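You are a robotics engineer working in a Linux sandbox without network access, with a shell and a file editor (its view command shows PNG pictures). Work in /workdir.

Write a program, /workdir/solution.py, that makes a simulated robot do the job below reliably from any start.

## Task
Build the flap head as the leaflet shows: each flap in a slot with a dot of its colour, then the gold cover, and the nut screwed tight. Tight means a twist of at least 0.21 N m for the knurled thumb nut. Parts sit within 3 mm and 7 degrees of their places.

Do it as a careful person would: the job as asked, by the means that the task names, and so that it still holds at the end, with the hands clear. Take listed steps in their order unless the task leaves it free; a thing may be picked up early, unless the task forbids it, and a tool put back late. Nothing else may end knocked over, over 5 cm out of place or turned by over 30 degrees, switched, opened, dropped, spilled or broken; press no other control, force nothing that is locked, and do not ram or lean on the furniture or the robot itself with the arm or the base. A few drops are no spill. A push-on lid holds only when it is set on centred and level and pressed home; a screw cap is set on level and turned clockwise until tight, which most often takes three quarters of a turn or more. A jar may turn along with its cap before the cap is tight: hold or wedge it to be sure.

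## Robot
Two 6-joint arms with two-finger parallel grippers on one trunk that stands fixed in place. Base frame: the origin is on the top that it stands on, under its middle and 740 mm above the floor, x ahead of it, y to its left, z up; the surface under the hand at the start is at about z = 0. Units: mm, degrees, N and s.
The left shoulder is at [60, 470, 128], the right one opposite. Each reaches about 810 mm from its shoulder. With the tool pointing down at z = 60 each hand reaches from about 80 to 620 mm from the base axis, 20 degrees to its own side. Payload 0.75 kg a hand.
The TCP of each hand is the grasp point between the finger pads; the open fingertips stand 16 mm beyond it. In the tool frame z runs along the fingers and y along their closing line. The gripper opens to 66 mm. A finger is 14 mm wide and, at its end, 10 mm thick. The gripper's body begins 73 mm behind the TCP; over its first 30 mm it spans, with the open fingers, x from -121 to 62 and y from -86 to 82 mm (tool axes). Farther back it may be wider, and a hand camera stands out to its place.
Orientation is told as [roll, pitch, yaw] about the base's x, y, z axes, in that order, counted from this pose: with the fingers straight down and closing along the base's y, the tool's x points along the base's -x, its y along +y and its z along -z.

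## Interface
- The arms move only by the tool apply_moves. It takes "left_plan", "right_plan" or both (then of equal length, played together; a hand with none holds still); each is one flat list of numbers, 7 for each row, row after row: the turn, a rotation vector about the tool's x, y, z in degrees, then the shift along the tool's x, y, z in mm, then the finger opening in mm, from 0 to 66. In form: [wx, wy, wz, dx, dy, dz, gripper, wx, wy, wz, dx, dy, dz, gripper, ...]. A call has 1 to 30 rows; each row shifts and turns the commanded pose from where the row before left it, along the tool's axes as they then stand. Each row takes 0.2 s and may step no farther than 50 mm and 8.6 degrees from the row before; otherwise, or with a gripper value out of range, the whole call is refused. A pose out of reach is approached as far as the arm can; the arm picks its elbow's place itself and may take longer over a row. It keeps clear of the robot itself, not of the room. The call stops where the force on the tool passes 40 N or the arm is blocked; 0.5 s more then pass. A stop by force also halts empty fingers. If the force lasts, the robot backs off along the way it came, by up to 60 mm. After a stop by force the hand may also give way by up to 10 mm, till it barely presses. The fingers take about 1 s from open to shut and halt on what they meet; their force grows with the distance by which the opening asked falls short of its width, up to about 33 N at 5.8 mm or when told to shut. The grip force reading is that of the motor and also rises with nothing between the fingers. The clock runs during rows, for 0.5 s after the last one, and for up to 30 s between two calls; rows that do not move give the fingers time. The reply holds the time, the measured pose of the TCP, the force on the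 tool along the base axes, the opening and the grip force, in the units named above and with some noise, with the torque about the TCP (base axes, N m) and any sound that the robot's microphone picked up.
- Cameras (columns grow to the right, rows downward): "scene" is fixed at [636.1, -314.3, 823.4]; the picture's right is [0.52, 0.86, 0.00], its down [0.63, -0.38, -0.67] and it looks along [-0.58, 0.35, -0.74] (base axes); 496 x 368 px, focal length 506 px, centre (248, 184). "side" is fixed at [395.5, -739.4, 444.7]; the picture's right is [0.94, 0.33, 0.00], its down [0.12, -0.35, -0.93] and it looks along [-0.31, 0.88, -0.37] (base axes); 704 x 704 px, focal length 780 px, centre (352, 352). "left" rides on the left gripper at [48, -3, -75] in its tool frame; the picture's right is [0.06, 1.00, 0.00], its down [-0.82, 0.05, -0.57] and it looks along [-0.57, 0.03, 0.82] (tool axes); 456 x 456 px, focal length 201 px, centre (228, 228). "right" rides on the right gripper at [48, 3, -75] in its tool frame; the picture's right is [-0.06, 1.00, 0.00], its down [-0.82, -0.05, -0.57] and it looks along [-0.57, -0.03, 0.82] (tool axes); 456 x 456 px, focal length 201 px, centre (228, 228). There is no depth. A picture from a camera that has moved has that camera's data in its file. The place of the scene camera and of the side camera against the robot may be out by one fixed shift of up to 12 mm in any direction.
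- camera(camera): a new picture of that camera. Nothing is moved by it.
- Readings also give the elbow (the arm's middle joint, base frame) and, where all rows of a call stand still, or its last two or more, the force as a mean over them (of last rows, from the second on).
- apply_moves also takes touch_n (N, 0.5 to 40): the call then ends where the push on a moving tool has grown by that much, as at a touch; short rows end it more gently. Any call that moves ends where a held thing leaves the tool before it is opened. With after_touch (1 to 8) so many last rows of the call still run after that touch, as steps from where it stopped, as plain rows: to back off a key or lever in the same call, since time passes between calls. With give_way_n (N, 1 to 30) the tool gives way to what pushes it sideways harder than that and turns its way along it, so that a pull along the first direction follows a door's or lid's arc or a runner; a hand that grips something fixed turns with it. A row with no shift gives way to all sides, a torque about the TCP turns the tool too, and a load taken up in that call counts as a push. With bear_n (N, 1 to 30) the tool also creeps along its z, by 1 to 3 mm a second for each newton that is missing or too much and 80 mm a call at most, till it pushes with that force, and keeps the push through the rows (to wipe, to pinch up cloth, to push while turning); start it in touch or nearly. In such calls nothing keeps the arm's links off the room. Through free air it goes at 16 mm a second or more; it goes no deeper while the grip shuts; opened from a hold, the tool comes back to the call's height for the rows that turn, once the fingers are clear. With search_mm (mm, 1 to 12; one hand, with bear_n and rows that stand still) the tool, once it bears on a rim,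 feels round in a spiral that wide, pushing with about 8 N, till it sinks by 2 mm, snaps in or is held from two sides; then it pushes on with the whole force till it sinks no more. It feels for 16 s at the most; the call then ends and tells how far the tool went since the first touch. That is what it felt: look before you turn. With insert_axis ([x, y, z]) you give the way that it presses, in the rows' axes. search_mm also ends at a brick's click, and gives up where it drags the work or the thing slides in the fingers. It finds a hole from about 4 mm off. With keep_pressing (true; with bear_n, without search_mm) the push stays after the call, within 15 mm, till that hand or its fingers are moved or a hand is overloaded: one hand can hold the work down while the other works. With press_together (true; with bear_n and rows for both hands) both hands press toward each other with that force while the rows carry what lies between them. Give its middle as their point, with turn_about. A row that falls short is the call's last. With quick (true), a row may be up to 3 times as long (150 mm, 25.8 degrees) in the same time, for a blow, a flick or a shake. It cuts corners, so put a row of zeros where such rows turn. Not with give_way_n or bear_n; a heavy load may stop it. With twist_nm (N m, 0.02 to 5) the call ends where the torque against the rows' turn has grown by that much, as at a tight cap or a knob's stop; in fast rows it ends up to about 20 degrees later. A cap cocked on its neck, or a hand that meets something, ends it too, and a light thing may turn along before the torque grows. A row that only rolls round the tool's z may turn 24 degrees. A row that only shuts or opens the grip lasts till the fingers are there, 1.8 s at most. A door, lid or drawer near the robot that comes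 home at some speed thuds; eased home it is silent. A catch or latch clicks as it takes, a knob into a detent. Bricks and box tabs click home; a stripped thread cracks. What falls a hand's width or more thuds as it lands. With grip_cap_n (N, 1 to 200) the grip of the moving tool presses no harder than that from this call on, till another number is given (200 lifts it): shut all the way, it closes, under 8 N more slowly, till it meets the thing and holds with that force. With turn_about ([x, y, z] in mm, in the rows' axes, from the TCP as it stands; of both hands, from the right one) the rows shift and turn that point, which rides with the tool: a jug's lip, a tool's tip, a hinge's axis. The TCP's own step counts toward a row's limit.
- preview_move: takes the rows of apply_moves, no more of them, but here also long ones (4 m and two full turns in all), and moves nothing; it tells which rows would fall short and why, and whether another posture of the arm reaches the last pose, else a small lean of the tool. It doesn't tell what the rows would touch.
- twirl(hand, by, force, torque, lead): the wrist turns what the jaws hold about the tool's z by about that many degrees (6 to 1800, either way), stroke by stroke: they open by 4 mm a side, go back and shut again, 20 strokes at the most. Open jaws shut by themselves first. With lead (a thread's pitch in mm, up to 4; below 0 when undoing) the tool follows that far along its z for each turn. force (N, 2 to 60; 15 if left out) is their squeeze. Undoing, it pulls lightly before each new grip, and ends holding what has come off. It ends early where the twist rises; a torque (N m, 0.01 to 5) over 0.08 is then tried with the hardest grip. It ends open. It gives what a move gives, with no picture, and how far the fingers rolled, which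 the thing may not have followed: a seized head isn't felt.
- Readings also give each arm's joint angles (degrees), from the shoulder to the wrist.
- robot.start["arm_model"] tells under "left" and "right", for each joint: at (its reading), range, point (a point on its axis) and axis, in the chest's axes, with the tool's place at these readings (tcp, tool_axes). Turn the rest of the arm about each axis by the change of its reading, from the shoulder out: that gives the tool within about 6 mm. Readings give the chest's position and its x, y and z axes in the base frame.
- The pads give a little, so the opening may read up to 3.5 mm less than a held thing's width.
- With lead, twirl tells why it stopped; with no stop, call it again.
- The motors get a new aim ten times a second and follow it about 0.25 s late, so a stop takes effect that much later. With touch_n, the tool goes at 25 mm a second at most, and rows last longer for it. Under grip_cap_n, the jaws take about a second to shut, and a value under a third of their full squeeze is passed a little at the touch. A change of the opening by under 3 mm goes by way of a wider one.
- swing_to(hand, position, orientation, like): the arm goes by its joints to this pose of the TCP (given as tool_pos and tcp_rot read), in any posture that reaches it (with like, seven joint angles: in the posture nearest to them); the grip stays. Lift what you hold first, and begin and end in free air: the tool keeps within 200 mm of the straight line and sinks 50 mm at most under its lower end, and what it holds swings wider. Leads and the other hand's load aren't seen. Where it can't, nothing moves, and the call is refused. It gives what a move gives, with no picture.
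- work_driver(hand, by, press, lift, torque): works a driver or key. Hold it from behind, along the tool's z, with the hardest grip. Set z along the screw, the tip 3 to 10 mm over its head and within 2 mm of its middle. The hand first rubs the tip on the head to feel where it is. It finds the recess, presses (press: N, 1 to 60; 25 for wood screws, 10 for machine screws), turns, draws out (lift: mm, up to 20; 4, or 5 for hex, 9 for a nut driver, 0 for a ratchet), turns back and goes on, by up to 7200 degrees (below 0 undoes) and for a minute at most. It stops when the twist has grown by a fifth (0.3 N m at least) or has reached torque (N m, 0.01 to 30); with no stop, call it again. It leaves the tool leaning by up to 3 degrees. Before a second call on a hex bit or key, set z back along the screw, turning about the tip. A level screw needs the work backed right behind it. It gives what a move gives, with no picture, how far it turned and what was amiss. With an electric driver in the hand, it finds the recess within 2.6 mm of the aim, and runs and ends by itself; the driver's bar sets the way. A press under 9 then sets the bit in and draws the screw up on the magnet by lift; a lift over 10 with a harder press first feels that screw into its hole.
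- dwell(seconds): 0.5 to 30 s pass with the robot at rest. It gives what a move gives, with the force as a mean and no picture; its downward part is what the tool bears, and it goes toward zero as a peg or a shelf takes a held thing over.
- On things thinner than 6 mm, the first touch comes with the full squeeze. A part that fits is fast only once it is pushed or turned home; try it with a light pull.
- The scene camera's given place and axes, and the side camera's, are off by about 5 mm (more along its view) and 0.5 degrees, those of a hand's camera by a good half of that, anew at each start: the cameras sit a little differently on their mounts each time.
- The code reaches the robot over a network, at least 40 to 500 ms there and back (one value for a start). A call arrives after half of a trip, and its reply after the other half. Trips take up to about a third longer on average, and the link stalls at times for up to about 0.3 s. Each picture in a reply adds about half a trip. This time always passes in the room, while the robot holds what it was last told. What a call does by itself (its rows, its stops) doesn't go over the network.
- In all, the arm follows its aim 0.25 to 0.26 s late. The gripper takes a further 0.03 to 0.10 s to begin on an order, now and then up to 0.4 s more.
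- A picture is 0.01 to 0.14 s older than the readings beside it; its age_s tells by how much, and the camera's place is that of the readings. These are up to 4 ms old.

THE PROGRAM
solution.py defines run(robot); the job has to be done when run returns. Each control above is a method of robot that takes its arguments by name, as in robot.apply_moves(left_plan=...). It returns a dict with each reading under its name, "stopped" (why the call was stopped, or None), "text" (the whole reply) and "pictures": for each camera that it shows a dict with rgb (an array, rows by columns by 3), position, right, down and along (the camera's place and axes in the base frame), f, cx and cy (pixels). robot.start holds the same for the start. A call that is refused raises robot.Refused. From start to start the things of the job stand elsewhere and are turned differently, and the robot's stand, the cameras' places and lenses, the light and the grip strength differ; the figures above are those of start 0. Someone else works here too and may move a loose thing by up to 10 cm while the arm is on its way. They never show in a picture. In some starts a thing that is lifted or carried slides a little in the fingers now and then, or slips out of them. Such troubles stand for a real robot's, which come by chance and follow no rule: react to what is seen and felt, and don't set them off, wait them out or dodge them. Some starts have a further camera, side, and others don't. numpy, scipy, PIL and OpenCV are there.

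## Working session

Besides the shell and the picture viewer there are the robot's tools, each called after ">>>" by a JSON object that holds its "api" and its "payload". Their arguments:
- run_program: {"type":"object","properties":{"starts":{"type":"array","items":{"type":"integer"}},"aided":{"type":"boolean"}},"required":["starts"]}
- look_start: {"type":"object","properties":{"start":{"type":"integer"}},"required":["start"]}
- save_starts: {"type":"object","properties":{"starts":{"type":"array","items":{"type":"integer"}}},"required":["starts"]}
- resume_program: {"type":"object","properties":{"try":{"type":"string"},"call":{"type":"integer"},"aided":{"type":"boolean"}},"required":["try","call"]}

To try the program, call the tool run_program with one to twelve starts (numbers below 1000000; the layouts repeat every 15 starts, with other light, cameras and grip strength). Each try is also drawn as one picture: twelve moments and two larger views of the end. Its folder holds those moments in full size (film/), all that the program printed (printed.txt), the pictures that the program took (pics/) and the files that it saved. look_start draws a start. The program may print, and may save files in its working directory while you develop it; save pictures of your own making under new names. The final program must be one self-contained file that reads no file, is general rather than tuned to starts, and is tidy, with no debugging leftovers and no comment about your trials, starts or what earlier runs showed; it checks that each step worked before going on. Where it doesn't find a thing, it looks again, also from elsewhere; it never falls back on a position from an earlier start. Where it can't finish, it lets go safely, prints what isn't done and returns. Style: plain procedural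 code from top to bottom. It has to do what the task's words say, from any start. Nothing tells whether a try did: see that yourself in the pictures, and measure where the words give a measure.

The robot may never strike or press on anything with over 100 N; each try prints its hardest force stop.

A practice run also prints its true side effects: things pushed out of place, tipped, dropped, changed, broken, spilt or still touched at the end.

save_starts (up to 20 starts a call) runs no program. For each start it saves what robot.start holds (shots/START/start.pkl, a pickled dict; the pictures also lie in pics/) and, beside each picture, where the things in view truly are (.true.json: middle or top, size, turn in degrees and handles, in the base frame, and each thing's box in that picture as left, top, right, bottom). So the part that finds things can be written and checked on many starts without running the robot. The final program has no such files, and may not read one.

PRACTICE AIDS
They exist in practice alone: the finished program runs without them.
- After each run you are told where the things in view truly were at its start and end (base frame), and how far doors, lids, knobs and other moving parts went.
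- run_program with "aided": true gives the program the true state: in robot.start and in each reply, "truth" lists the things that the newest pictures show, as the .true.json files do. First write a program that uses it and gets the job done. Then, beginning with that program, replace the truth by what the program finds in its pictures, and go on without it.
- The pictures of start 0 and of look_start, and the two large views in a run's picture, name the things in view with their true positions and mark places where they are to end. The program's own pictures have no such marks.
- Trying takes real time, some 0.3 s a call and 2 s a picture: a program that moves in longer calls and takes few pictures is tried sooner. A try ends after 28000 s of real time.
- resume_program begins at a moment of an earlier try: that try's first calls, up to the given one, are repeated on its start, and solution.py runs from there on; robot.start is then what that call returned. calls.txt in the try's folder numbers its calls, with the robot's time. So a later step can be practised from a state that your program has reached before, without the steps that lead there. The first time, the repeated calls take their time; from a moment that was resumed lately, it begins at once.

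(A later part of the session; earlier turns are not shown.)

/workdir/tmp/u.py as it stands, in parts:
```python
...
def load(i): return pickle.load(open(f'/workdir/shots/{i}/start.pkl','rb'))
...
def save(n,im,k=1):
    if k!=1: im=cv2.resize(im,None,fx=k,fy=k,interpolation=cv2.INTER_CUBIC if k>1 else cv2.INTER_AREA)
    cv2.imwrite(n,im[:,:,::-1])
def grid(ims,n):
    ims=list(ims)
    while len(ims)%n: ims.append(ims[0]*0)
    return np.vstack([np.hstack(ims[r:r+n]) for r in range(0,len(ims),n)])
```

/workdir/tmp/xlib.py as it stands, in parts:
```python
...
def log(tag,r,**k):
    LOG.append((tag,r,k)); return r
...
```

```bash
cd /workdir && ls -la . src tmp runs && cat src/10_geometry.py src/20_models.py src/30_vision.py
```

```text
.:
total 40
drwxr-xr-x  8 agent agent 4096 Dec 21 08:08 .
drwxr-xr-x 22 root  root  4096 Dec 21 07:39 ..
drwxr-xr-x  2 agent agent 4096 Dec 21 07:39 pics
drwxr-xr-x  9 agent agent 4096 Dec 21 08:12 runs
drwxr-xr-x 17 agent agent 4096 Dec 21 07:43 shots
-rw-r--r--  1 agent agent 4519 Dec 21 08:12 solution.py
drwxr-xr-x  2 agent agent 4096 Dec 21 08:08 src
drwxr-xr-x  3 agent agent 4096 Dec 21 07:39 start0
drwxr-xr-x  2 agent agent 4096 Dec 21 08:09 tmp

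runs:
total 36
drwxr-xr-x 9 agent agent 4096 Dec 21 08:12 .
drwxr-xr-x 8 agent agent 4096 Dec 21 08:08 ..
drwxr-xr-x 3 agent agent 4096 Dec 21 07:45 002_start7
drwxr-xr-x 4 agent agent 4096 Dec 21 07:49 003_start0
drwxr-xr-x 4 agent agent 4096 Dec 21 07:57 004_start0
drwxr-xr-x 4 agent agent 4096 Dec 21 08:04 005_start0
drwxr-xr-x 4 agent agent 4096 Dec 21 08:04 005_start5
drwxr-xr-x 4 agent agent 4096 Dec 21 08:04 005_start9
drwxr-xr-x 4 agent agent 4096 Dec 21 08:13 006_start0

src:
total 28
drwxr-xr-x 2 agent agent 4096 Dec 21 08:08 .
drwxr-xr-x 8 agent agent 4096 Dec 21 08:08 ..
-rw-r--r-- 1 agent agent 1657 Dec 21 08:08 10_geometry.py
-rw-r--r-- 1 agent agent 5443 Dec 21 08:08 20_models.py
-rw-r--r-- 1 agent agent 6445 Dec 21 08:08 30_vision.py

tmp:
total 206344
drwxr-xr-x 2 agent agent     4096 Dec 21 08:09 .
drwxr-xr-x 8 agent agent     4096 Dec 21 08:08 ..
-rw-r--r-- 1 agent agent     6444 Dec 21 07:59 cal.py
-rw-r--r-- 1 agent agent 65512770 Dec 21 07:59 cal2.pkl
-rw-r--r-- 1 agent agent     1887 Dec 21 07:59 cal2.py
-rw-r--r-- 1 agent agent 65512866 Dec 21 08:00 cal3.pkl
-rw-r--r-- 1 agent agent     1910 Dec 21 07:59 cal3.py
-rw-r--r-- 1 agent agent 65512087 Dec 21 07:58 calviews.pkl
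-rw-r--r-- 1 agent agent      422 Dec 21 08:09 f1.py
-rw-r--r-- 1 agent agent     2919 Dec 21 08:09 f2.py
-rw-r--r-- 1 agent agent     2080 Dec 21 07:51 g1.py
-rw-r--r-- 1 agent agent  4369340 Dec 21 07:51 hubviews.pkl
-rw-r--r-- 1 agent agent      291 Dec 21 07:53 k1.py
-rw-r--r-- 1 agent agent     1244 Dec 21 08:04 k2.py
-rw-r--r-- 1 agent agent      305 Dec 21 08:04 k3.py
-rw-r--r-- 1 agent agent      920 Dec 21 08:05 k4.py
-rw-r--r-- 1 agent agent      798 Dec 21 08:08 k5.py
-rw-r--r-- 1 agent agent      609 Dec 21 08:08 lib.py
-rw-r--r-- 1 agent agent      895 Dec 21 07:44 m.py
-rw-r--r-- 1 agent agent      530 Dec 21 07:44 m2.py
-rw-r--r-- 1 agent agent      284 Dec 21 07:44 m3.py
-rw-r--r-- 1 agent agent  4253807 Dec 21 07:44 scenes.png
-rw-r--r-- 1 agent agent  5138723 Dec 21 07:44 sides.png
-rw-r--r-- 1 agent agent     1393 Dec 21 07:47 u.py
-rw-r--r-- 1 agent agent     2645 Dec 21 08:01 xlib.py
-rw-r--r-- 1 agent agent   900880 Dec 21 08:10 z.png
import cv2
import numpy as np
from scipy.spatial import ConvexHull
from scipy.spatial.transform import Rotation


# ---------------------------------------------------------------- geometry (mm, degrees)

def turn(vector):
    """The 4 x 4 pose of a turn by a rotation vector."""
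    pose = np.eye(4)
    pose[:3, :3] = cv2.Rodrigues(np.radians(np.asarray(vector, float)))[0]
    return pose


def rx(angle):
    return turn([angle, 0, 0])


def ry(angle):
    return turn([0, angle, 0])


def rz(angle):
    return turn([0, 0, angle])


def shift(x, y, z):
    pose = np.eye(4)
    pose[:3, 3] = x, y, z
    return pose


def inv(pose):
    return np.linalg.inv(pose)


def carry(pose, points):
    return np.asarray(points, float) @ pose[:3, :3].T + pose[:3, 3]


def turn_of(pose):
    return Rotation.from_matrix(pose[:3, :3]).as_rotvec(degrees=True)


def as_step(pose):
    """A pose as six numbers: rotation vector, then shift."""
    return np.r_[turn_of(pose), pose[:3, 3]]


def from_step(step):
    return shift(*step[3:]) @ turn(step[:3])


def placed(pose, position):
    """The same orientation at another position."""
    moved = pose.copy()
    moved[:3, 3] = position
    return moved


def heading(vector):
    return float(np.degrees(np.arctan2(vector[1], vector[0])))


def wrap(angle):
    return (angle + 180) % 360 - 180


def norm(vector):
    return float(np.linalg.norm(vector))


def ring(radius, count, z=0.0, first=0.0, last=360.0):
    angles = np.radians(first + (np.arange(count) + 0.5) * (last - first) / count)
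    return np.stack([radius * np.cos(angles), radius * np.sin(angles), np.full(count, z)], 1)


DOWN = ry(180)


# ---------------------------------------------------------------- shapes of the parts
# An outline is an array of edge points: place (3), direction (3), a place just inside the
# surface (3), the kind of that surface and a weight. A solid is the planes of a convex body.

RED, GREEN, BLUE, GOLD, DARK, BRIGHT, VIVID, ANY = range(8)
NAMES = {RED: "red", GREEN: "green", BLUE: "blue"}

HUB_TOP, HUB_RADIUS, STUD_TOP, STUD_RADIUS = 74.6, 30.3, 99.8, 5.0
DOT_RING, DOT_RADIUS, PLATE_HALF, PLATE_TOP = 15.37, 4.0, 65.2, 8.0
SLOT_FLOOR, SLOT_BACK, SLOT_WIDE, SLOT_NECK = 40.0, 21.1, 5.77, 2.94
ROOT_RADIUS = 21.95
FLAP_LENGTH, FLAP_HEIGHT, PAD_HALF, PAD_START = 42.3, 34.9, 5.9, 13.5
ROOT_WIDE, ROOT_NECK, NECK_START, COLLAR_START, COLLAR_END, COLLAR_HALF = 4.64, 2.04, 9.1, 11.2, 16.0, 3.9
COVER_RADIUS, COVER_HEIGHT, COVER_HOLE = 27.0, 9.0, 5.75
NUT_RADIUS, NUT_HEIGHT, NUT_HOLE, NUT_COLLAR = 15.5, 16.0, 5.0, 5.0


def line_edge(start, end, inside, kind, count, weight=1.0, margin=0.15):
    start, end = np.array(start, float), np.array(end, float)
    points = start + np.linspace(margin, 1 - margin, count)[:, None] * (end - start)
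    along = np.tile((end - start) / norm(end - start), (count, 1))
    return np.c_[points, along, points + inside, np.full(count, kind), np.full(count, weight)]


def round_edge(centre, radius, kind, count, weight=1.0, first=0.0, last=360.0, side=1.0):
    out = ring(1.0, count, 0.0, first, last)
    points = centre + radius * out
    return np.c_[points, np.cross([0, 0, 1], out), points - side * out,
                 np.full(count, kind), np.full(count, weight)]


def moved_outline(pose, outline):
    return np.c_[carry(pose, outline[:, :3]), outline[:, 3:6] @ pose[:3, :3].T,
                 carry(pose, outline[:, 6:9]), outline[:, 9:]]


def prism(corners, low, high):
    return np.array([[x, y, z] for x, y, *_ in corners for z in (low, high)], float)


def block(x0, x1, half, low, high):
    return prism([(x0, -half), (x0, half), (x1, half), (x1, -half)], low, high)


def solid(corners):
    return np.unique(ConvexHull(corners).equations.round(6), axis=0)


def moved_solids(pose, solids):
    return [planes @ inv(pose) for planes in solids]


# A flap's frame: origin under the middle of the root's back, x towards the pad, z up.
ROOT_BODY = prism([(0, -ROOT_WIDE), (0, ROOT_WIDE), (NECK_START, ROOT_NECK), (NECK_START, -ROOT_NECK)],
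                  0, FLAP_HEIGHT)
COLLAR_BODY = block(COLLAR_START, COLLAR_END, COLLAR_HALF, 0, FLAP_HEIGHT)
PAD_BODY = block(PAD_START, FLAP_LENGTH - 0.3, PAD_HALF - 0.3, 0.6, FLAP_HEIGHT - 0.6)
FLAP_SOLIDS = [solid(body) for body in (
    ROOT_BODY, block(NECK_START - 1, COLLAR_START + 1, ROOT_NECK, 0, FLAP_HEIGHT), COLLAR_BODY, PAD_BODY)]
PAD_MIDDLE = PAD_BODY.mean(0)


def flap_outline(colour):
    top, pad, end = FLAP_HEIGHT, PAD_HALF - 0.3, FLAP_LENGTH - 0.3
    edges = []
    for z, pad_z, down in ((top, top - 0.6, -1), (0, 0.6, 1)):
        edges += [line_edge((0, -ROOT_WIDE, z), (0, ROOT_WIDE, z), (1, 0, down), DARK, 7, margin=0.2),
                  line_edge((COLLAR_END, -COLLAR_HALF, z), (COLLAR_END, COLLAR_HALF, z), (1, 0, 0), colour, 6,
                            margin=0.25),
                  line_edge((end, 2 - pad, pad_z), (end, pad - 2, pad_z), (-1, 0, down), colour, 4, 0.5)]
        for s in (1, -1):
            edges += [line_edge((0, s * ROOT_WIDE, z), (NECK_START, s * ROOT_NECK, z), (0, -s, down), DARK, 5),
                      line_edge((COLLAR_END + 2, s * pad, pad_z), (end - 2, s * pad, pad_z), (0, -s, down),
                                colour, 8, 0.5, 0.05)]
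    for s in (1, -1):
        edges += [line_edge((0, s * ROOT_WIDE, 0), (0, s * ROOT_WIDE, top), (1, -s, 0), DARK, 10, margin=0.1),
                  line_edge((end, s * pad, 1), (end, s * pad, top - 1), (-1, -s, 0), colour, 6, 0.5)]
    return np.vstack(edges)


FLAP_OUTLINES = {colour: flap_outline(colour) for colour in NAMES}

# The hub's frame: origin on the bench under the stud, x through slot 0, z up.
DOT_PLACES = np.array([carry(rz(40 * slot), [DOT_RING, 0, HUB_TOP]) for slot in range(9)])
HUB_SOLIDS = [solid(prism(ring(HUB_RADIUS, 18), SLOT_FLOOR, HUB_TOP)),
              solid(prism(ring(35.0, 18), SLOT_FLOOR - 4, SLOT_FLOOR)),
              solid(prism(ring(STUD_RADIUS + 0.6, 12), HUB_TOP, STUD_TOP)),
              solid(block(-PLATE_HALF, PLATE_HALF, PLATE_HALF, 0, PLATE_TOP))]


def seat(slot):
    """The pose, in the hub's frame, of a flap that sits in this slot."""
    return rz(40 * slot) @ shift(ROOT_RADIUS, 0, HUB_TOP - FLAP_HEIGHT)


def dots_outline():
    return np.vstack([round_edge(place, DOT_RADIUS, VIVID, 14) for place in DOT_PLACES])


def teeth_outline(filled):
    edges = []
    for slot in range(9):
        part = [round_edge((0, 0, HUB_TOP), HUB_RADIUS, BRIGHT, 6, 0.6, 9, 31)]
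        if slot not in filled:
            part += [line_edge((SLOT_BACK, s * SLOT_WIDE, HUB_TOP), (HUB_RADIUS - 0.15, s * SLOT_NECK, HUB_TOP),
                               (0, s, 0), BRIGHT, 4, 0.4, 0.25) for s in (1, -1)]
        edges.append(moved_outline(rz(40 * slot), np.vstack(part)))
    return np.vstack(edges)


def plate_outline():
    side = np.vstack([line_edge((PLATE_HALF, -PLATE_HALF, z), (PLATE_HALF, PLATE_HALF, z), (-1, 0, up), DARK, 30,
                                0.6, 0.04) for z, up in ((0, 1), (PLATE_TOP, -1))])
    return np.vstack([moved_outline(rz(90 * k), side) for k in range(4)])


# ---------------------------------------------------------------- pictures

def make_view(picture, gap=None):
    """A picture with its camera's pose and, for each kind of surface, a map that is high on it."""
    camera = np.eye(4)
    camera[:3] = np.stack([picture[key] for key in ("right", "down", "along", "position")], 1)
    camera[:3, :3] = Rotation.from_matrix(camera[:3, :3]).as_matrix()
    rgb = np.asarray(picture["rgb"], np.float32)
    return {"rgb": rgb, "camera": camera, "f": picture["f"], "centre": np.array([picture["cx"], picture["cy"]]),
            "gap": gap, "hidden_by": []}


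def project(view, points):
    """Pixels of points that are given in the camera's frame."""
    return points[..., :2] / np.maximum(points[..., 2:], 1.0) * view["f"] + view["centre"]


def pixels_of(view, points):
    return project(view, carry(inv(view["camera"]), points))


def sample(image, pixels, method=cv2.INTER_LINEAR):
    grid = (pixels - 0.5).astype(np.float32).reshape(-1, pixels.shape[-2], 2)
    values = cv2.remap(image, grid[..., 0], grid[..., 1], method, borderMode=cv2.BORDER_REPLICATE)
    return values.reshape(pixels.shape[:-1] + image.shape[2:])


def blocked(points, eye, solids):
    """Which points have one of the solids between them and the eye."""
    hit = np.zeros(len(points), bool)
    for planes in solids:
        height = points @ planes[:, :3].T + planes[:, 3] + 0.05
        slope = (eye - points) @ planes[:, :3].T
        cut = -height / np.where(np.abs(slope) < 1e-9, 1e-9, slope)
        hit |= np.where(slope < 0, cut, 0).max(1).clip(0) < np.where(slope >= 0, cut, 1).min(1)
    return hit


def visible(view, pose, points, solids=()):
    """Which points of a thing at this pose lie in the picture with nothing in front of them."""
    local = inv(view["camera"]) @ pose
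    pixels = project(view, carry(local, points))
    inside = (pixels > 3).all(1) & (pixels < np.array(view["rgb"].shape[1::-1]) - 3).all(1)
    inside &= carry(local, points)[:, 2] > 15
    screens = list(solids) + moved_solids(inv(pose), view["hidden_by"])
    inside[inside] = ~blocked(points[inside], inv(local)[:3, 3], screens)
    return inside


def strengths(rgb):
    """For each kind of surface, a measure that is linear in the colour and high on it."""
    r, g, b = np.moveaxis(rgb, -1, 0)
    grey = (r + g + b) / 3
    return np.stack([r - g, g - 0.65 * (r + b), b - r, r - b, -grey, grey, rgb.max(-1) - rgb.min(-1), 0 * grey])


def find_edges(view, pixels, normals, kinds, reach):
    """Along each normal, the offset of the likeliest edge and how clear it is (0 to 1)."""
    steps = np.arange(-reach - 1, reach + 1.01, 0.25)
    line = pixels[:, None] + steps[:, None] * normals[:, None]
    across = (normals[:, ::-1] * [1, -1])[:, None]
    profile = sum(sample(view["rgb"], line + side * across, cv2.INTER_CUBIC) for side in (-0.9, 0, 0.9)) / 3
    each = np.arange(len(pixels))
    surface = strengths(profile)[kinds, each]
    change = np.linalg.norm(profile[:, 6:] - profile[:, :-6], axis=2)
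    drop = np.where(kinds[:, None] == ANY, 0.5 * change, surface[:, :-6] - surface[:, 6:])
    steps = steps[3:-3]
    peak = (change[:, 1:-1] >= change[:, 2:]) & (change[:, 1:-1] >= change[:, :-2])
    score = np.sqrt(drop[:, 1:-1].clip(0)) * peak * np.exp(-(steps[1:-1] / reach) ** 2)
    best = score.argmax(1) + 1
    before, top, after = (change[each, best + k] for k in (-1, 0, 1))
    offset = steps[best] + 0.125 * (before - after) / np.minimum(before - 2 * top + after, -1e-6)
    return offset, (score.max(1) > 0) * np.clip((drop[each, best] - 3) / 20, 0, 1)


def fit_outline(view, pose, outline, solids, reaches, prior, spread, pivot=(0, 0, 0)):
    """Moves a thing till its outline lies on the picture's edges.

    The pose is also drawn to the prior, which is known to within spread (three turns and three
    shifts about the pivot, in the thing's axes). Returns the pose and the share of the visible
    outline that lies on an edge.
    """
    to_pivot = shift(*pivot)
    to_camera = inv(view["camera"])
    share = 0.0
    for reach in reaches:
        edge = outline[visible(view, pose, outline[:, :3], solids)]
        if len(edge) < 10:
            return pose, 0.0
        pixels, ahead, inner = (project(view, carry(to_camera @ pose, points)) for points in (
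            edge[:, :3], edge[:, :3] + 0.1 * edge[:, 3:6], edge[:, 6:9]))
        normals = (ahead - pixels)[:, ::-1] * [1, -1]
        normals /= np.linalg.norm(normals, axis=1, keepdims=True) + 1e-9
        normals *= np.where(((pixels - inner) * normals).sum(1) < 0, -1, 1)[:, None]
        crease = creases(edge, inv(to_camera @ pose)[:3, 3], solids)
        offset, clear = find_edges(view, pixels, normals, np.where(crease, ANY, edge[:, 9]).astype(int), reach)
        found = pixels + offset[:, None] * normals
        weight = clear * edge[:, 10] * np.where(crease, 0.3, 1)
        arms = edge[:, :3] - pivot
        for _ in range(4):
            local = to_camera @ pose
            points = carry(local, edge[:, :3])
            miss = ((project(view, points) - found) * normals).sum(1)
            pull = np.c_[normals, -(normals * points[:, :2]).sum(1) / points[:, 2]] * view["f"] / points[:, 2:]
            pull = pull @ local[:3, :3]
            slopes = np.c_[np.radians(np.cross(arms, pull)), pull]
            trust = weight / (1 + (miss / (0.22 * reach)) ** 2) ** 2 / (0.3 + 0.1 * reach) ** 2
            hold = 1 / np.asarray(spread, float) ** 2
            drift = as_step(inv(prior @ to_pivot) @ pose @ to_pivot)
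            step = np.linalg.solve(slopes.T @ (slopes * trust[:, None]) + np.diag(hold),
                                   -slopes.T @ (trust * miss) - hold * drift)
            pose = pose @ to_pivot @ from_step(step) @ inv(to_pivot)
        counted = edge[:, 10] * ~crease
        share = float((counted * (clear > 0.15) * (np.abs(miss) < 0.7)).sum() / max(counted.sum(), 8))
    return pose, share


def creases(edge, eye, solids):
    """Which edge points lie between two visible faces of one body."""
    inward = edge[:, 6:9] - edge[:, :3]
    bevelled = np.abs(inward).sum(1) > 1.9
    sight = eye - edge[:, :3]
    sight /= np.linalg.norm(sight, axis=1, keepdims=True)
    behind = edge[:, :3] - 0.6 * sight
    within = np.zeros(len(edge), bool)
    for planes in solids:
        within |= (behind @ planes[:, :3].T + planes[:, 3] < -0.03).all(1)
    return bevelled & within
```

```bash
cd /workdir && cat tmp/lib.py tmp/xlib.py tmp/u.py tmp/f2.py solution.py
```

```text
import glob,pickle,json,time
for _f in sorted(glob.glob('/workdir/src/[0-9]*.py')): exec(compile(open(_f).read(),_f,'exec'))
np.set_printoptions(precision=2,suppress=True,linewidth=170)
from u import save,grid
def overlay(view,items,k=2,gamma=1):
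    im=cv2.resize((255*(view['rgb']/255)**gamma).astype(np.uint8),None,fx=k,fy=k,interpolation=cv2.INTER_CUBIC)
    for pose,outline,solids in items:
        e=outline[visible(view,pose,outline[:,:3],solids)]
        for u,v in pixels_of(view,carry(pose,e[:,:3])): cv2.circle(im,(int((u*k-.5)*16),int((v*k-.5)*16)),12,(255,255,0),-1,cv2.LINE_AA,4)
    return im
import pickle, numpy as np, cv2
from scipy.spatial.transform import Rotation as Rot
np.set_printoptions(precision=2,suppress=True,linewidth=170)
D0=np.diag([-1.,1,-1])
def R_of(rpy): return Rot.from_euler('xyz',rpy,degrees=True).as_matrix()@D0
def pose(r,h): return np.array(r[h+'_tool_pos'],float),R_of(r[h+'_tcp_rot'])
def rv(R): return Rot.from_matrix(R).as_rotvec(degrees=True)
def Rv(w): return Rot.from_rotvec(w,degrees=True).as_matrix()
LOG=[]
def log(tag,r,**k):
    LOG.append((tag,r,k)); return r
def rows_to(p0,R0,p1,R1,g,step=25,astep=7):
    w=rv(R0.T@R1); n=int(max(1,np.ceil(np.linalg.norm(p1-p0)/step),np.ceil(np.linalg.norm(w)/astep)))
    out=[];R=R0
    for i in range(n):
        out.append([*(w/n),*(R.T@(p1-p0)/n),g]); R=R@Rv(w/n)
    return out
def show(tag,r,h,cmd=None):
    p,R=pose(r,h)
    s=f"{tag} t={r['clock']} p={p} rpy={r[h+'_tcp_rot']} q={r[h+'_joint angles']} F={r[h+'_ft_force']} T={r[h+'_ft_torque']} gap={r[h+'_finger_gap']} gf={r[h+'_grasp_force']} st={r['stopped']} pics={list(r.get('pictures',{}))}"
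    if cmd is not None: s+=f" err={p-cmd[0]} {rv(R@cmd[1].T)}"
    print(s)
def Rz(a):
    c,s=np.cos(np.radians(a)),np.sin(np.radians(a));return np.array([[c,-s,0],[s,c,0],[0,0,1.]])
def Ry(a):
    c,s=np.cos(np.radians(a)),np.sin(np.radians(a));return np.array([[c,0,s],[0,1.,0],[-s,0,c]])
def Rx(a):
    c,s=np.cos(np.radians(a)),np.sin(np.radians(a));return np.array([[1.,0,0],[0,c,-s],[0,s,c]])
SH={'right':np.array([60,-470,128.]),'left':np.array([60,470,128.])}
SG={'right':1,'left':-1}
UA=np.array([59.55,0,300.]);FA=300.;TL=199.8
def fk(h,q):
    q=np.asarray(q,float)
    A=Rz(q[0]);B=A@Ry(q[1]+q[2]);R=B@Rz(q[3])@Ry(q[4])@Rz(q[5])
    return SH[h]+A@Ry(q[1])@UA+B[:,2]*FA+R[:,2]*TL,R
def ik(h,p,R,near=None):
    w=p-R[:,2]*TL-SH[h];q1=np.degrees(np.arctan2(w[1],w[0]));r=np.hypot(w[0],w[1]);d=np.linalg.norm(w);L=np.linalg.norm(UA)
    c=(d*d-L*L-FA*FA)/(2*L*FA)
    if abs(c)>1: return None
    e=np.arccos(c);a=np.arctan2(r,w[2])-np.arctan2(FA*np.sin(e),L+FA*np.cos(e));o=np.arctan2(UA[0],UA[2])
    q2=np.degrees(a-o);q3=np.degrees(e+o)
    M=(Rz(q1)@Ry(q2+q3)).T@R
    return np.array([q1,q2,q3,np.degrees(np.arctan2(M[1,2],M[0,2])),np.degrees(np.arccos(M[2,2])),np.degrees(np.arctan2(M[2,1],-M[2,0]))])
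def joints(r,h):
    q=np.array(r[h+'_joint angles'])[[0,1,3,4,5,6]];q[[0,3,5]]*=SG[h];return q
def qest(r,h):
    q0=joints(r,h);p,R=pose(r,h);pf,Rf=fk(h,q0)
    J=np.zeros((6,6))
    for j in range(6):
        a,B=fk(h,q0+np.eye(6)[j]*.01);J[:,j]=np.r_[(a-pf)/.1,rv(B@Rf.T)/.05]/.01
    e=np.r_[(p-pf)/.1,rv(R@Rf.T)/.05]
    return q0+np.linalg.solve(J.T@J+np.eye(6)/.04**2,J.T@e)
import pickle,json,numpy as np,cv2
from scipy.spatial.transform import Rotation as Rot
np.set_printoptions(precision=2,suppress=True,linewidth=170)
def load(i): return pickle.load(open(f'/workdir/shots/{i}/start.pkl','rb'))
def Rc(p): return np.stack([p['right'],p['down'],p['along']],1)
def ray(p,u,v):
    d=Rc(p)@np.array([(u-p['cx'])/p['f'],(v-p['cy'])/p['f'],1]);return d/np.linalg.norm(d)
def onz(p,u,v,z):
    d=ray(p,u,v);return p['position']+d*(z-p['position'][2])/d[2]
def proj(p,X):
    c=(np.atleast_2d(X)-p['position'])@Rc(p);return c[:,:2]/c[:,2:]*p['f']+[p['cx'],p['cy']]
def tri(obs):
    A=np.zeros((3,3));b=np.zeros(3)
    for p,u,v in obs:
        d=ray(p,u,v);M=np.eye(3)-np.outer(d,d);A+=M;b+=M@p['position']
    return np.linalg.solve(A,b)
def ortho(p,z,x0=-150,x1=450,y0=-400,y1=400,s=1.0):
    xs=np.arange(x1,x0,-s);ys=np.arange(y1,y0,-s)
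    X,Y=np.meshgrid(xs,ys,indexing='ij')
    uv=proj(p,np.stack([X.ravel(),Y.ravel(),np.full(X.size,z)],1)).reshape(*X.shape,2).astype(np.float32)
    return cv2.remap(p['rgb'],uv[...,0]-.5,uv[...,1]-.5,cv2.INTER_LINEAR)
def save(n,im,k=1):
    if k!=1: im=cv2.resize(im,None,fx=k,fy=k,interpolation=cv2.INTER_CUBIC if k>1 else cv2.INTER_AREA)
    cv2.imwrite(n,im[:,:,::-1])
def grid(ims,n):
    ims=list(ims)
    while len(ims)%n: ims.append(ims[0]*0)
    return np.vstack([np.hstack(ims[r:r+n]) for r in range(0,len(ims),n)])
from lib import *
import u,xlib
from scipy.optimize import least_squares
def tool(r,h):
    p,R=xlib.pose(r,h);T=np.eye(4);T[:3,:3]=R;T[:3,3]=p;return T
def fingers(g,gap):
    xa,xo,y0,zt,kx,ky,t0,ko=g;E=[]
    for s in (1,-1):
        y=gap/2+y0
        E+=[line_edge((xo+xa,s*y,zt),(xo-xa,s*y,zt),(0,s,0),DARK,8,margin=.25),
            line_edge((xo-xa,s*y,zt),(xo-xa-kx*45,s*(y+ky*45),zt-45),(0,s,0),DARK,20,margin=.06),
            line_edge((xo+xa,s*(y+t0),zt),(xo+xa+kx*20,s*(y+t0+ko*20),zt-20),(0,0,-1),DARK,16,margin=.1)]
    return np.vstack(E)
V=[]
for i in range(15):
    s=u.load(i)
    for h in('left','right'):
        v=make_view(s['pictures'][h]);V.append([v,tool(s,h),66.,len(V),h])
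L=pickle.load(open('../runs/003_start0/log.pkl','rb'))
for i,(t,r,k) in enumerate(L):
    if t=='cam' and 'right' in r['pictures'] and 1<L[i-1][1]['right_finger_gap']<20: V.append([make_view(r['pictures']['right']),tool(L[i-1][1],'right'),L[i-1][1]['right_finger_gap'],1,'right'])
for h in('left','right'):
    M=[inv(T)@v['camera'] for v,T,_,_,hh in V if hh==h];print(h,np.mean(M,0),np.std(M,0).max(),{v['f'] for v,*_ in V})
g=np.array([4.5,0,0,16,.3,.02,1.5,.5]);X=np.zeros((30,6))
for it in range(6):
    O=[]
    for v,T,gap,k,h in V:
        E=fingers(g,gap);P=T@from_step(X[k])
        if it<3:
            best=max((fit_outline(v,P@shift(*d),E,[],[12,8,5,3,2] if it==0 else [4,3,2],T,[.3,.3,.3,3,3,3],(48,0,-75)) for d in ([(0,0,0),(2,0,0),(-2,0,0),(0,2,0),(0,-2,0)] if it==0 else [(0,0,0)])),key=lambda a:a[1]);P=best[0]
            if gap>60: X[k]=as_step(inv(T)@P)
        px=pixels_of(v,carry(P,E[:,:3]));n=(pixels_of(v,carry(P,E[:,:3]+.1*E[:,3:6]))-px)[:,::-1]*[1,-1];n/=np.linalg.norm(n,axis=1)[:,None]
        n*=np.where(((px-pixels_of(v,carry(P,E[:,6:9])))*n).sum(1)<0,-1,1)[:,None]
        o,c=find_edges(v,px,n,E[:,9].astype(int),4 if it<3 else 2);O.append((px+o[:,None]*n,n,c))
    def f(x):
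        g=x[:8];X=x[8:].reshape(30,6);r=[]
        for (v,T,gap,k,h),(m,n,c) in zip(V,O): r.append(((pixels_of(v,carry(T@from_step(X[k]),fingers(g,gap)[:,:3]))-m)*n).sum(1)*c/.3)
        cam=np.array([carry(inv(from_step(x)),[48,0,-75])-[48,0,-75] for x in X])
        return np.r_[np.concatenate(r),(X[:,:3]/.3).ravel(),(cam/2).ravel()]
    import scipy.sparse as sp
    nE=len(E);S=sp.lil_matrix((nE*len(V)+180,188));S[:nE*len(V),:8]=1
    for a,vv in enumerate(V): S[a*nE:(a+1)*nE,8+6*vv[3]:14+6*vv[3]]=1
    for k in range(30): S[nE*len(V)+3*k:nE*len(V)+3*k+3,8+6*k:14+6*k]=1;S[nE*len(V)+90+3*k:nE*len(V)+93+3*k,8+6*k:14+6*k]=1
    s=least_squares(f,np.r_[g,X.ravel()],jac_sparsity=S,loss='soft_l1',max_nfev=15,x_scale='jac');g=s.x[:8];X=s.x[8:].reshape(30,6)
    print(g.round(3).tolist(),np.median(abs(s.fun[:-180]))*.3)
print(X.std(0),X.mean(0));print(X[:8])
save('z.png',grid([overlay(v,[(T@from_step(X[k]),fingers(g,gap),[])],2,.6)[320:700,140:780] for v,T,gap,k,h in (V[0],V[1],V[15],V[-1])],2))
import pickle, numpy as np, cv2
from scipy.spatial.transform import Rotation as Rot
np.set_printoptions(precision=2,suppress=True,linewidth=170)
D0=np.diag([-1.,1,-1])
def R_of(rpy): return Rot.from_euler('xyz',rpy,degrees=True).as_matrix()@D0
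def pose(r,h): return np.array(r[h+'_tool_pos'],float),R_of(r[h+'_tcp_rot'])
def rv(R): return Rot.from_matrix(R).as_rotvec(degrees=True)
def Rv(w): return Rot.from_rotvec(w,degrees=True).as_matrix()
LOG=[]
def log(tag,r,**k):
    LOG.append((tag,r,k)); return r
def rows_to(p0,R0,p1,R1,g,step=25,astep=7):
    w=rv(R0.T@R1); n=int(max(1,np.ceil(np.linalg.norm(p1-p0)/step),np.ceil(np.linalg.norm(w)/astep)))
    out=[];R=R0
    for i in range(n):
        out.append([*(w/n),*(R.T@(p1-p0)/n),g]); R=R@Rv(w/n)
    return out
def show(tag,r,h,cmd=None):
    p,R=pose(r,h)
    s=f"{tag} t={r['clock']} p={p} rpy={r[h+'_tcp_rot']} q={r[h+'_joint angles']} F={r[h+'_ft_force']} T={r[h+'_ft_torque']} gap={r[h+'_finger_gap']} gf={r[h+'_grasp_force']} st={r['stopped']} pics={list(r.get('pictures',{}))}"
    if cmd is not None: s+=f" err={p-cmd[0]} {rv(R@cmd[1].T)}"
    print(s)
def Rz(a):
    c,s=np.cos(np.radians(a)),np.sin(np.radians(a));return np.array([[c,-s,0],[s,c,0],[0,0,1.]])
def Ry(a):
    c,s=np.cos(np.radians(a)),np.sin(np.radians(a));return np.array([[c,0,s],[0,1.,0],[-s,0,c]])
def Rx(a):
    c,s=np.cos(np.radians(a)),np.sin(np.radians(a));return np.array([[1.,0,0],[0,c,-s],[0,s,c]])
SH={'right':np.array([60,-470,128.]),'left':np.array([60,470,128.])}
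SG={'right':1,'left':-1}
UA=np.array([59.55,0,300.]);FA=300.;TL=199.8
def fk(h,q):
    q=np.asarray(q,float)
    A=Rz(q[0]);B=A@Ry(q[1]+q[2]);R=B@Rz(q[3])@Ry(q[4])@Rz(q[5])
    return SH[h]+A@Ry(q[1])@UA+B[:,2]*FA+R[:,2]*TL,R
def ik(h,p,R,near=None):
    w=p-R[:,2]*TL-SH[h];q1=np.degrees(np.arctan2(w[1],w[0]));r=np.hypot(w[0],w[1]);d=np.linalg.norm(w);L=np.linalg.norm(UA)
    c=(d*d-L*L-FA*FA)/(2*L*FA)
    if abs(c)>1: return None
    e=np.arccos(c);a=np.arctan2(r,w[2])-np.arctan2(FA*np.sin(e),L+FA*np.cos(e));o=np.arctan2(UA[0],UA[2])
    q2=np.degrees(a-o);q3=np.degrees(e+o)
    M=(Rz(q1)@Ry(q2+q3)).T@R
    return np.array([q1,q2,q3,np.degrees(np.arctan2(M[1,2],M[0,2])),np.degrees(np.arccos(M[2,2])),np.degrees(np.arctan2(M[2,1],-M[2,0]))])
def joints(r,h):
    q=np.array(r[h+'_joint angles'])[[0,1,3,4,5,6]];q[[0,3,5]]*=SG[h];return q
def qest(r,h):
    q0=joints(r,h);p,R=pose(r,h);pf,Rf=fk(h,q0)
    J=np.zeros((6,6))
    for j in range(6):
        a,B=fk(h,q0+np.eye(6)[j]*.01);J[:,j]=np.r_[(a-pf)/.1,rv(B@Rf.T)/.05]/.01
    e=np.r_[(p-pf)/.1,rv(R@Rf.T)/.05]
    return q0+np.linalg.solve(J.T@J+np.eye(6)/.04**2,J.T@e)
def run(robot):
    h='right';C=list(pose(robot.start,h))
    def go(p,R,tag,g=66,extra=0,step=25,**k):
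        rows=rows_to(*C,np.array(p,float),R,g,step)+[[0]*6+[g]]*extra;C[:]=np.array(p,float),R
        for i in range(0,len(rows),30):
            r=robot.apply_moves(**{h+'_plan':[float(x) for row in rows[i:i+30] for x in row]},**k)
        log(tag,r);print(tag,r['clock'],pose(r,h)[0]-C[0],ik(h,*C)-qest(r,h),r[h+'_ft_force'],r['stopped'] or '')
        return r
    R=Rz(40)@D0;P=np.array([190,50,140.])
    go(P,R,'go',extra=2)
    for i in range(8): go(P+[0,0,.01*(i+1)],R,'tiny')
    for i in range(10): go(P+[0,0,-20*((i+1)%2)],R,'updown')
    for i in range(6): go(P+[0,0,-20*((i+1)%2)],R,'slowupdown',step=2)
    for th in (160,200,240):
        for hub in ((150,20),(100,65),(105,40),(110,0)):
            out=[]
            for lean in range(0,45,5):
                p=np.array([hub[0]+48*np.cos(np.radians(th)),hub[1]+48*np.sin(np.radians(th)),75]);Rt=Rz(th)@Ry(-lean)@D0
                a=(np.array([260,0,250.]),Rz(100)@D0);b=(np.array([260,0,250.]),Rt);c=(p+[0,0,60],Rt)
                rows=[]
                for u,v in ((C,a),(a,b),(b,c),(c,(p,Rt))): rows+=[*rv(u[1].T@v[1]),*(u[1].T@(v[0]-u[0])),20]
                t=robot.preview_move(right_plan=[float(x) for x in rows])['text']
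                out.append((lean,'ok' if 'every' in t else t[28:200]))
                if 'every' in t: break
            print(th,hub,out[-2:])
    go([250,-100,140],Rz(90)@D0,'go');go([250,-100,45],Rz(90)@D0,'go',g=0,extra=4)
    for i in range(14): go([250,-100,42-3*i],Rz(90)@D0,'down',g=0)
    go([250,-100,45],Rz(90)@D0,'up',g=0,extra=2)
    r=go([250,-100,-15],Rz(90)@D0,'touch',g=0,step=4,touch_n=4);print(r['text'][:300])
    go([250,-100,-15],Rz(90)@D0,'after',g=0)
    go([250,-100,65],Rz(90)@D0,'up80',g=0,extra=2)
    pickle.dump(LOG,open('log.pkl','wb'))
```

View /workdir/start0/pics/000_side.png

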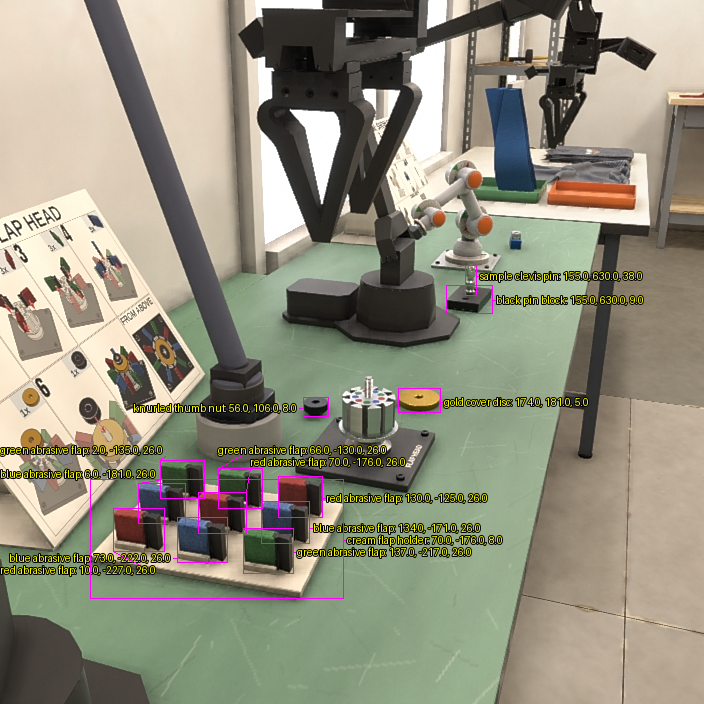

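```bash
cd /workdir/tmp && cat > v1.py <<'E'
from lib import *
L=pickle.load(open('../runs/004_start0/log.pkl','rb'))
P=[(list(r['pictures'].keys())[0],list(r['pictures'].values())[0],L[i-1][1]) for i,(t,r,k) in enumerate(L) if t=='cam']
for i,(h,p,r) in enumerate(P): print(i,h,r.get(h+'_tool_pos'),r.get(h+'_tcp_rot'),r.get(h+'_finger_gap'))
save('z.png',grid([P[i][1]['rgb'] for i in (0,2,5,8,11,14,16,18,20,23,26,29)],4))
print(P[0][1].keys())
print([ (t,list(r.keys())) for t,r,k in L if t=='cam'][0])
E
python v1.py; cat ../shots/0/pics/*right*.true.json | head -60; ls ../shots/0/pics
```

```text
0 right [151.4, -22.8, 216.3] [-0.2, 1.0, 90.0] 66.1
1 right [144.1, -40.4, 151.6] [-0.1, 1.6, 89.9] 66.1
2 right [138.8, -89.1, 123.8] [-0.2, 1.3, 90.0] 66.1
3 right [142.5, -103.8, 88.8] [-0.4, 20.8, 89.9] 66.1
4 right [228.2, -70.5, 188.4] [-1.9, 0.2, 0.6] 66.1
5 right [203.1, -70.9, 125.2] [-1.0, -0.2, 0.1] 66.1
6 right [232.0, -63.5, 107.9] [0.0, 20.7, 119.3] 66.1
7 right [228.5, -58.5, 141.4] [1.0, 1.0, 150.0] 66.1
8 right [132.5, -99.2, 163.1] [1.1, 0.4, -175.6] 66.1
9 right [122.2, -171.7, 106.8] [0.9, 0.5, -174.9] 66.1
10 right [122.2, -170.7, 76.8] [-0.1, 0.7, -174.8] 66.1
11 right [121.4, -174.9, 73.3] [0.7, -29.4, -175.1] 66.1
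12 right [133.4, -172.6, 71.7] [0.5, -19.6, 149.9] 66.1
13 right [133.0, -173.5, 83.0] [-0.4, -19.4, 95.4] 66.1
14 right [132.5, -205.1, 82.9] [-0.3, 0.5, 95.0] 66.1
15 right [114.1, -176.9, 82.7] [-0.8, -0.1, 30.2] 66.1
16 right [113.5, -172.2, 83.4] [-0.5, -20.3, 5.2] 66.1
17 right [196.3, 17.7, 121.8] [-0.8, -0.6, 0.9] 66.1
18 right [201.6, 19.2, 112.9] [-2.0, -25.0, 0.8] 66.1
19 right [185.2, 49.1, 121.5] [-1.0, 0.3, 39.9] 66.1
20 right [190.9, 49.9, 111.8] [-1.8, -23.9, 40.5] 66.1
21 right [157.5, 67.7, 111.1] [-0.5, -23.4, 80.2] 66.1
22 right [130.6, 58.9, 120.9] [0.0, 1.1, 119.4] 66.1
23 right [124.6, 61.2, 111.1] [0.6, -23.1, 120.1] 66.1
24 right [153.9, -27.6, 117.5] [-0.4, -1.2, -59.8] 66.1
25 left [171.2, 166.2, 146.9] [0.2, 1.3, -89.8] 65.9
26 left [173.9, 182.2, 90.9] [0.5, 0.5, -90.0] 65.9
27 left [174.7, 182.0, 46.7] [0.6, 0.4, -90.1] 65.9
28 left [177.0, 184.2, 42.2] [0.3, -28.9, -90.3] 65.9
29 left [60.4, 122.6, 85.4] [1.2, -0.7, 0.0] 65.9
30 left [60.3, 109.2, 53.4] [0.4, -0.7, 0.0] 65.9
31 left [70.7, 110.4, 50.9] [1.2, 19.1, 0.3] 65.9
32 left [153.0, -15.7, 133.8] [0.5, 1.0, -89.6] 65.9
33 left [199.5, 21.0, 111.3] [1.9, 0.0, -0.7] 65.9
dict_keys(['position', 'right', 'down', 'along', 'f', 'cx', 'cy', 'age_s', 'rgb'])
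('cam', ['stopped', 'text', 'taken', 'pictures'])
{"time_s": 0.0, "things": [{"name": "red abrasive flap", "centre": [70.0, -176.0, 26.0], "size": [43.0, 12.0, 35.0], "yaw": -175.0, "tilt": 0, "foot_top_z": [8.0, 43.0]}, {"name": "green abrasive flap", "centre": [137.0, -217.0, 26.0], "size": [43.0, 12.0, 35.0], "yaw": -175.0, "tilt": 0, "foot_top_z": [8.0, 43.0], "box": [286, 14, 301, 58]}, {"name": "blue abrasive flap", "centre": [6.0, -181.0, 26.0], "size": [43.0, 12.0, 35.0], "yaw": -175.0, "tilt": 0, "foot_top_z": [8.0, 43.0]}, {"name": "red abrasive flap", "centre": [130.0, -125.0, 26.0], "size": [43.0, 12.0, 35.0], "yaw": -175.0, "tilt": 0, "foot_top_z": [8.0, 43.0], "box": [342, 4, 367, 49]}, {"name": "green abrasive flap", "centre": [66.0, -130.0, 26.0], "size": [43.0, 12.0, 35.0], "yaw": -175.0, "tilt": 0, "foot_top_z": [8.0, 43.0]}, {"name": "blue abrasive flap", "centre": [73.0, -222.0, 26.0], "size": [43.0, 12.0, 35.0], "yaw": -175.0, "tilt": 0, "foot_top_z": [8.0, 43.0]}, {"name": "red abrasive flap", "centre": [10.0, -227.0, 26.0], "size": [43.0, 12.0, 35.0], "yaw": -175.0, "tilt": 0, "foot_top_z": [8.0, 43.0]}, {"name": "green abrasive flap", "centre": [2.0, -135.0, 26.0], "size": [43.0, 12.0, 35.0], "yaw": -175.0, "tilt": 0, "foot_top_z": [8.0, 43.0]}, {"name": "blue abrasive flap", "centre": [134.0, -171.0, 26.0], "size": [43.0, 12.0, 35.0], "yaw": -175.0, "tilt": 0, "foot_top_z": [8.0, 43.0], "box": [314, 9, 334, 54]}, {"name": "gold cover disc", "centre": [174.0, 181.0, 5.0], "size": [56.0, 53.0, 9.0], "yaw": 63.0, "tilt": 0, "foot_top_z": [0.0, 9.0]}, {"name": "knurled thumb nut", "centre": [56.0, 106.0, 8.0], "size": [32.0, 30.0, 16.0], "yaw": 79.0, "tilt": 0, "foot_top_z": [0.0, 16.0]}, {"name": "sample clevis pin", "centre": [155.0, 630.0, 38.0],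 "size": [18.0, 18.0, 68.0], "yaw": 110.0, "tilt": 0, "foot_top_z": [4.0, 72.0]}, {"name": "black pin block", "centre": [155.0, 630.0, 9.0], "size": [100.0, 60.0, 18.0], "yaw": 86.0, "tilt": 0, "foot_top_z": [0.0, 18.0]}, {"name": "cream flap holder", "centre": [70.0, -176.0, 8.0], "size": [144.0, 204.0, 15.0], "yaw": 95.0, "tilt": 0, "foot_top_z": [0.0, 15.0], "box": [273, 0, 369, 72]}]}000_left.json
000_left.png
000_left.true.json
000_right.json
000_right.png
000_right.true.json
000_scene.json
000_scene.png
000_scene.true.json
000_side.json
000_side.png
000_side.true.json
```

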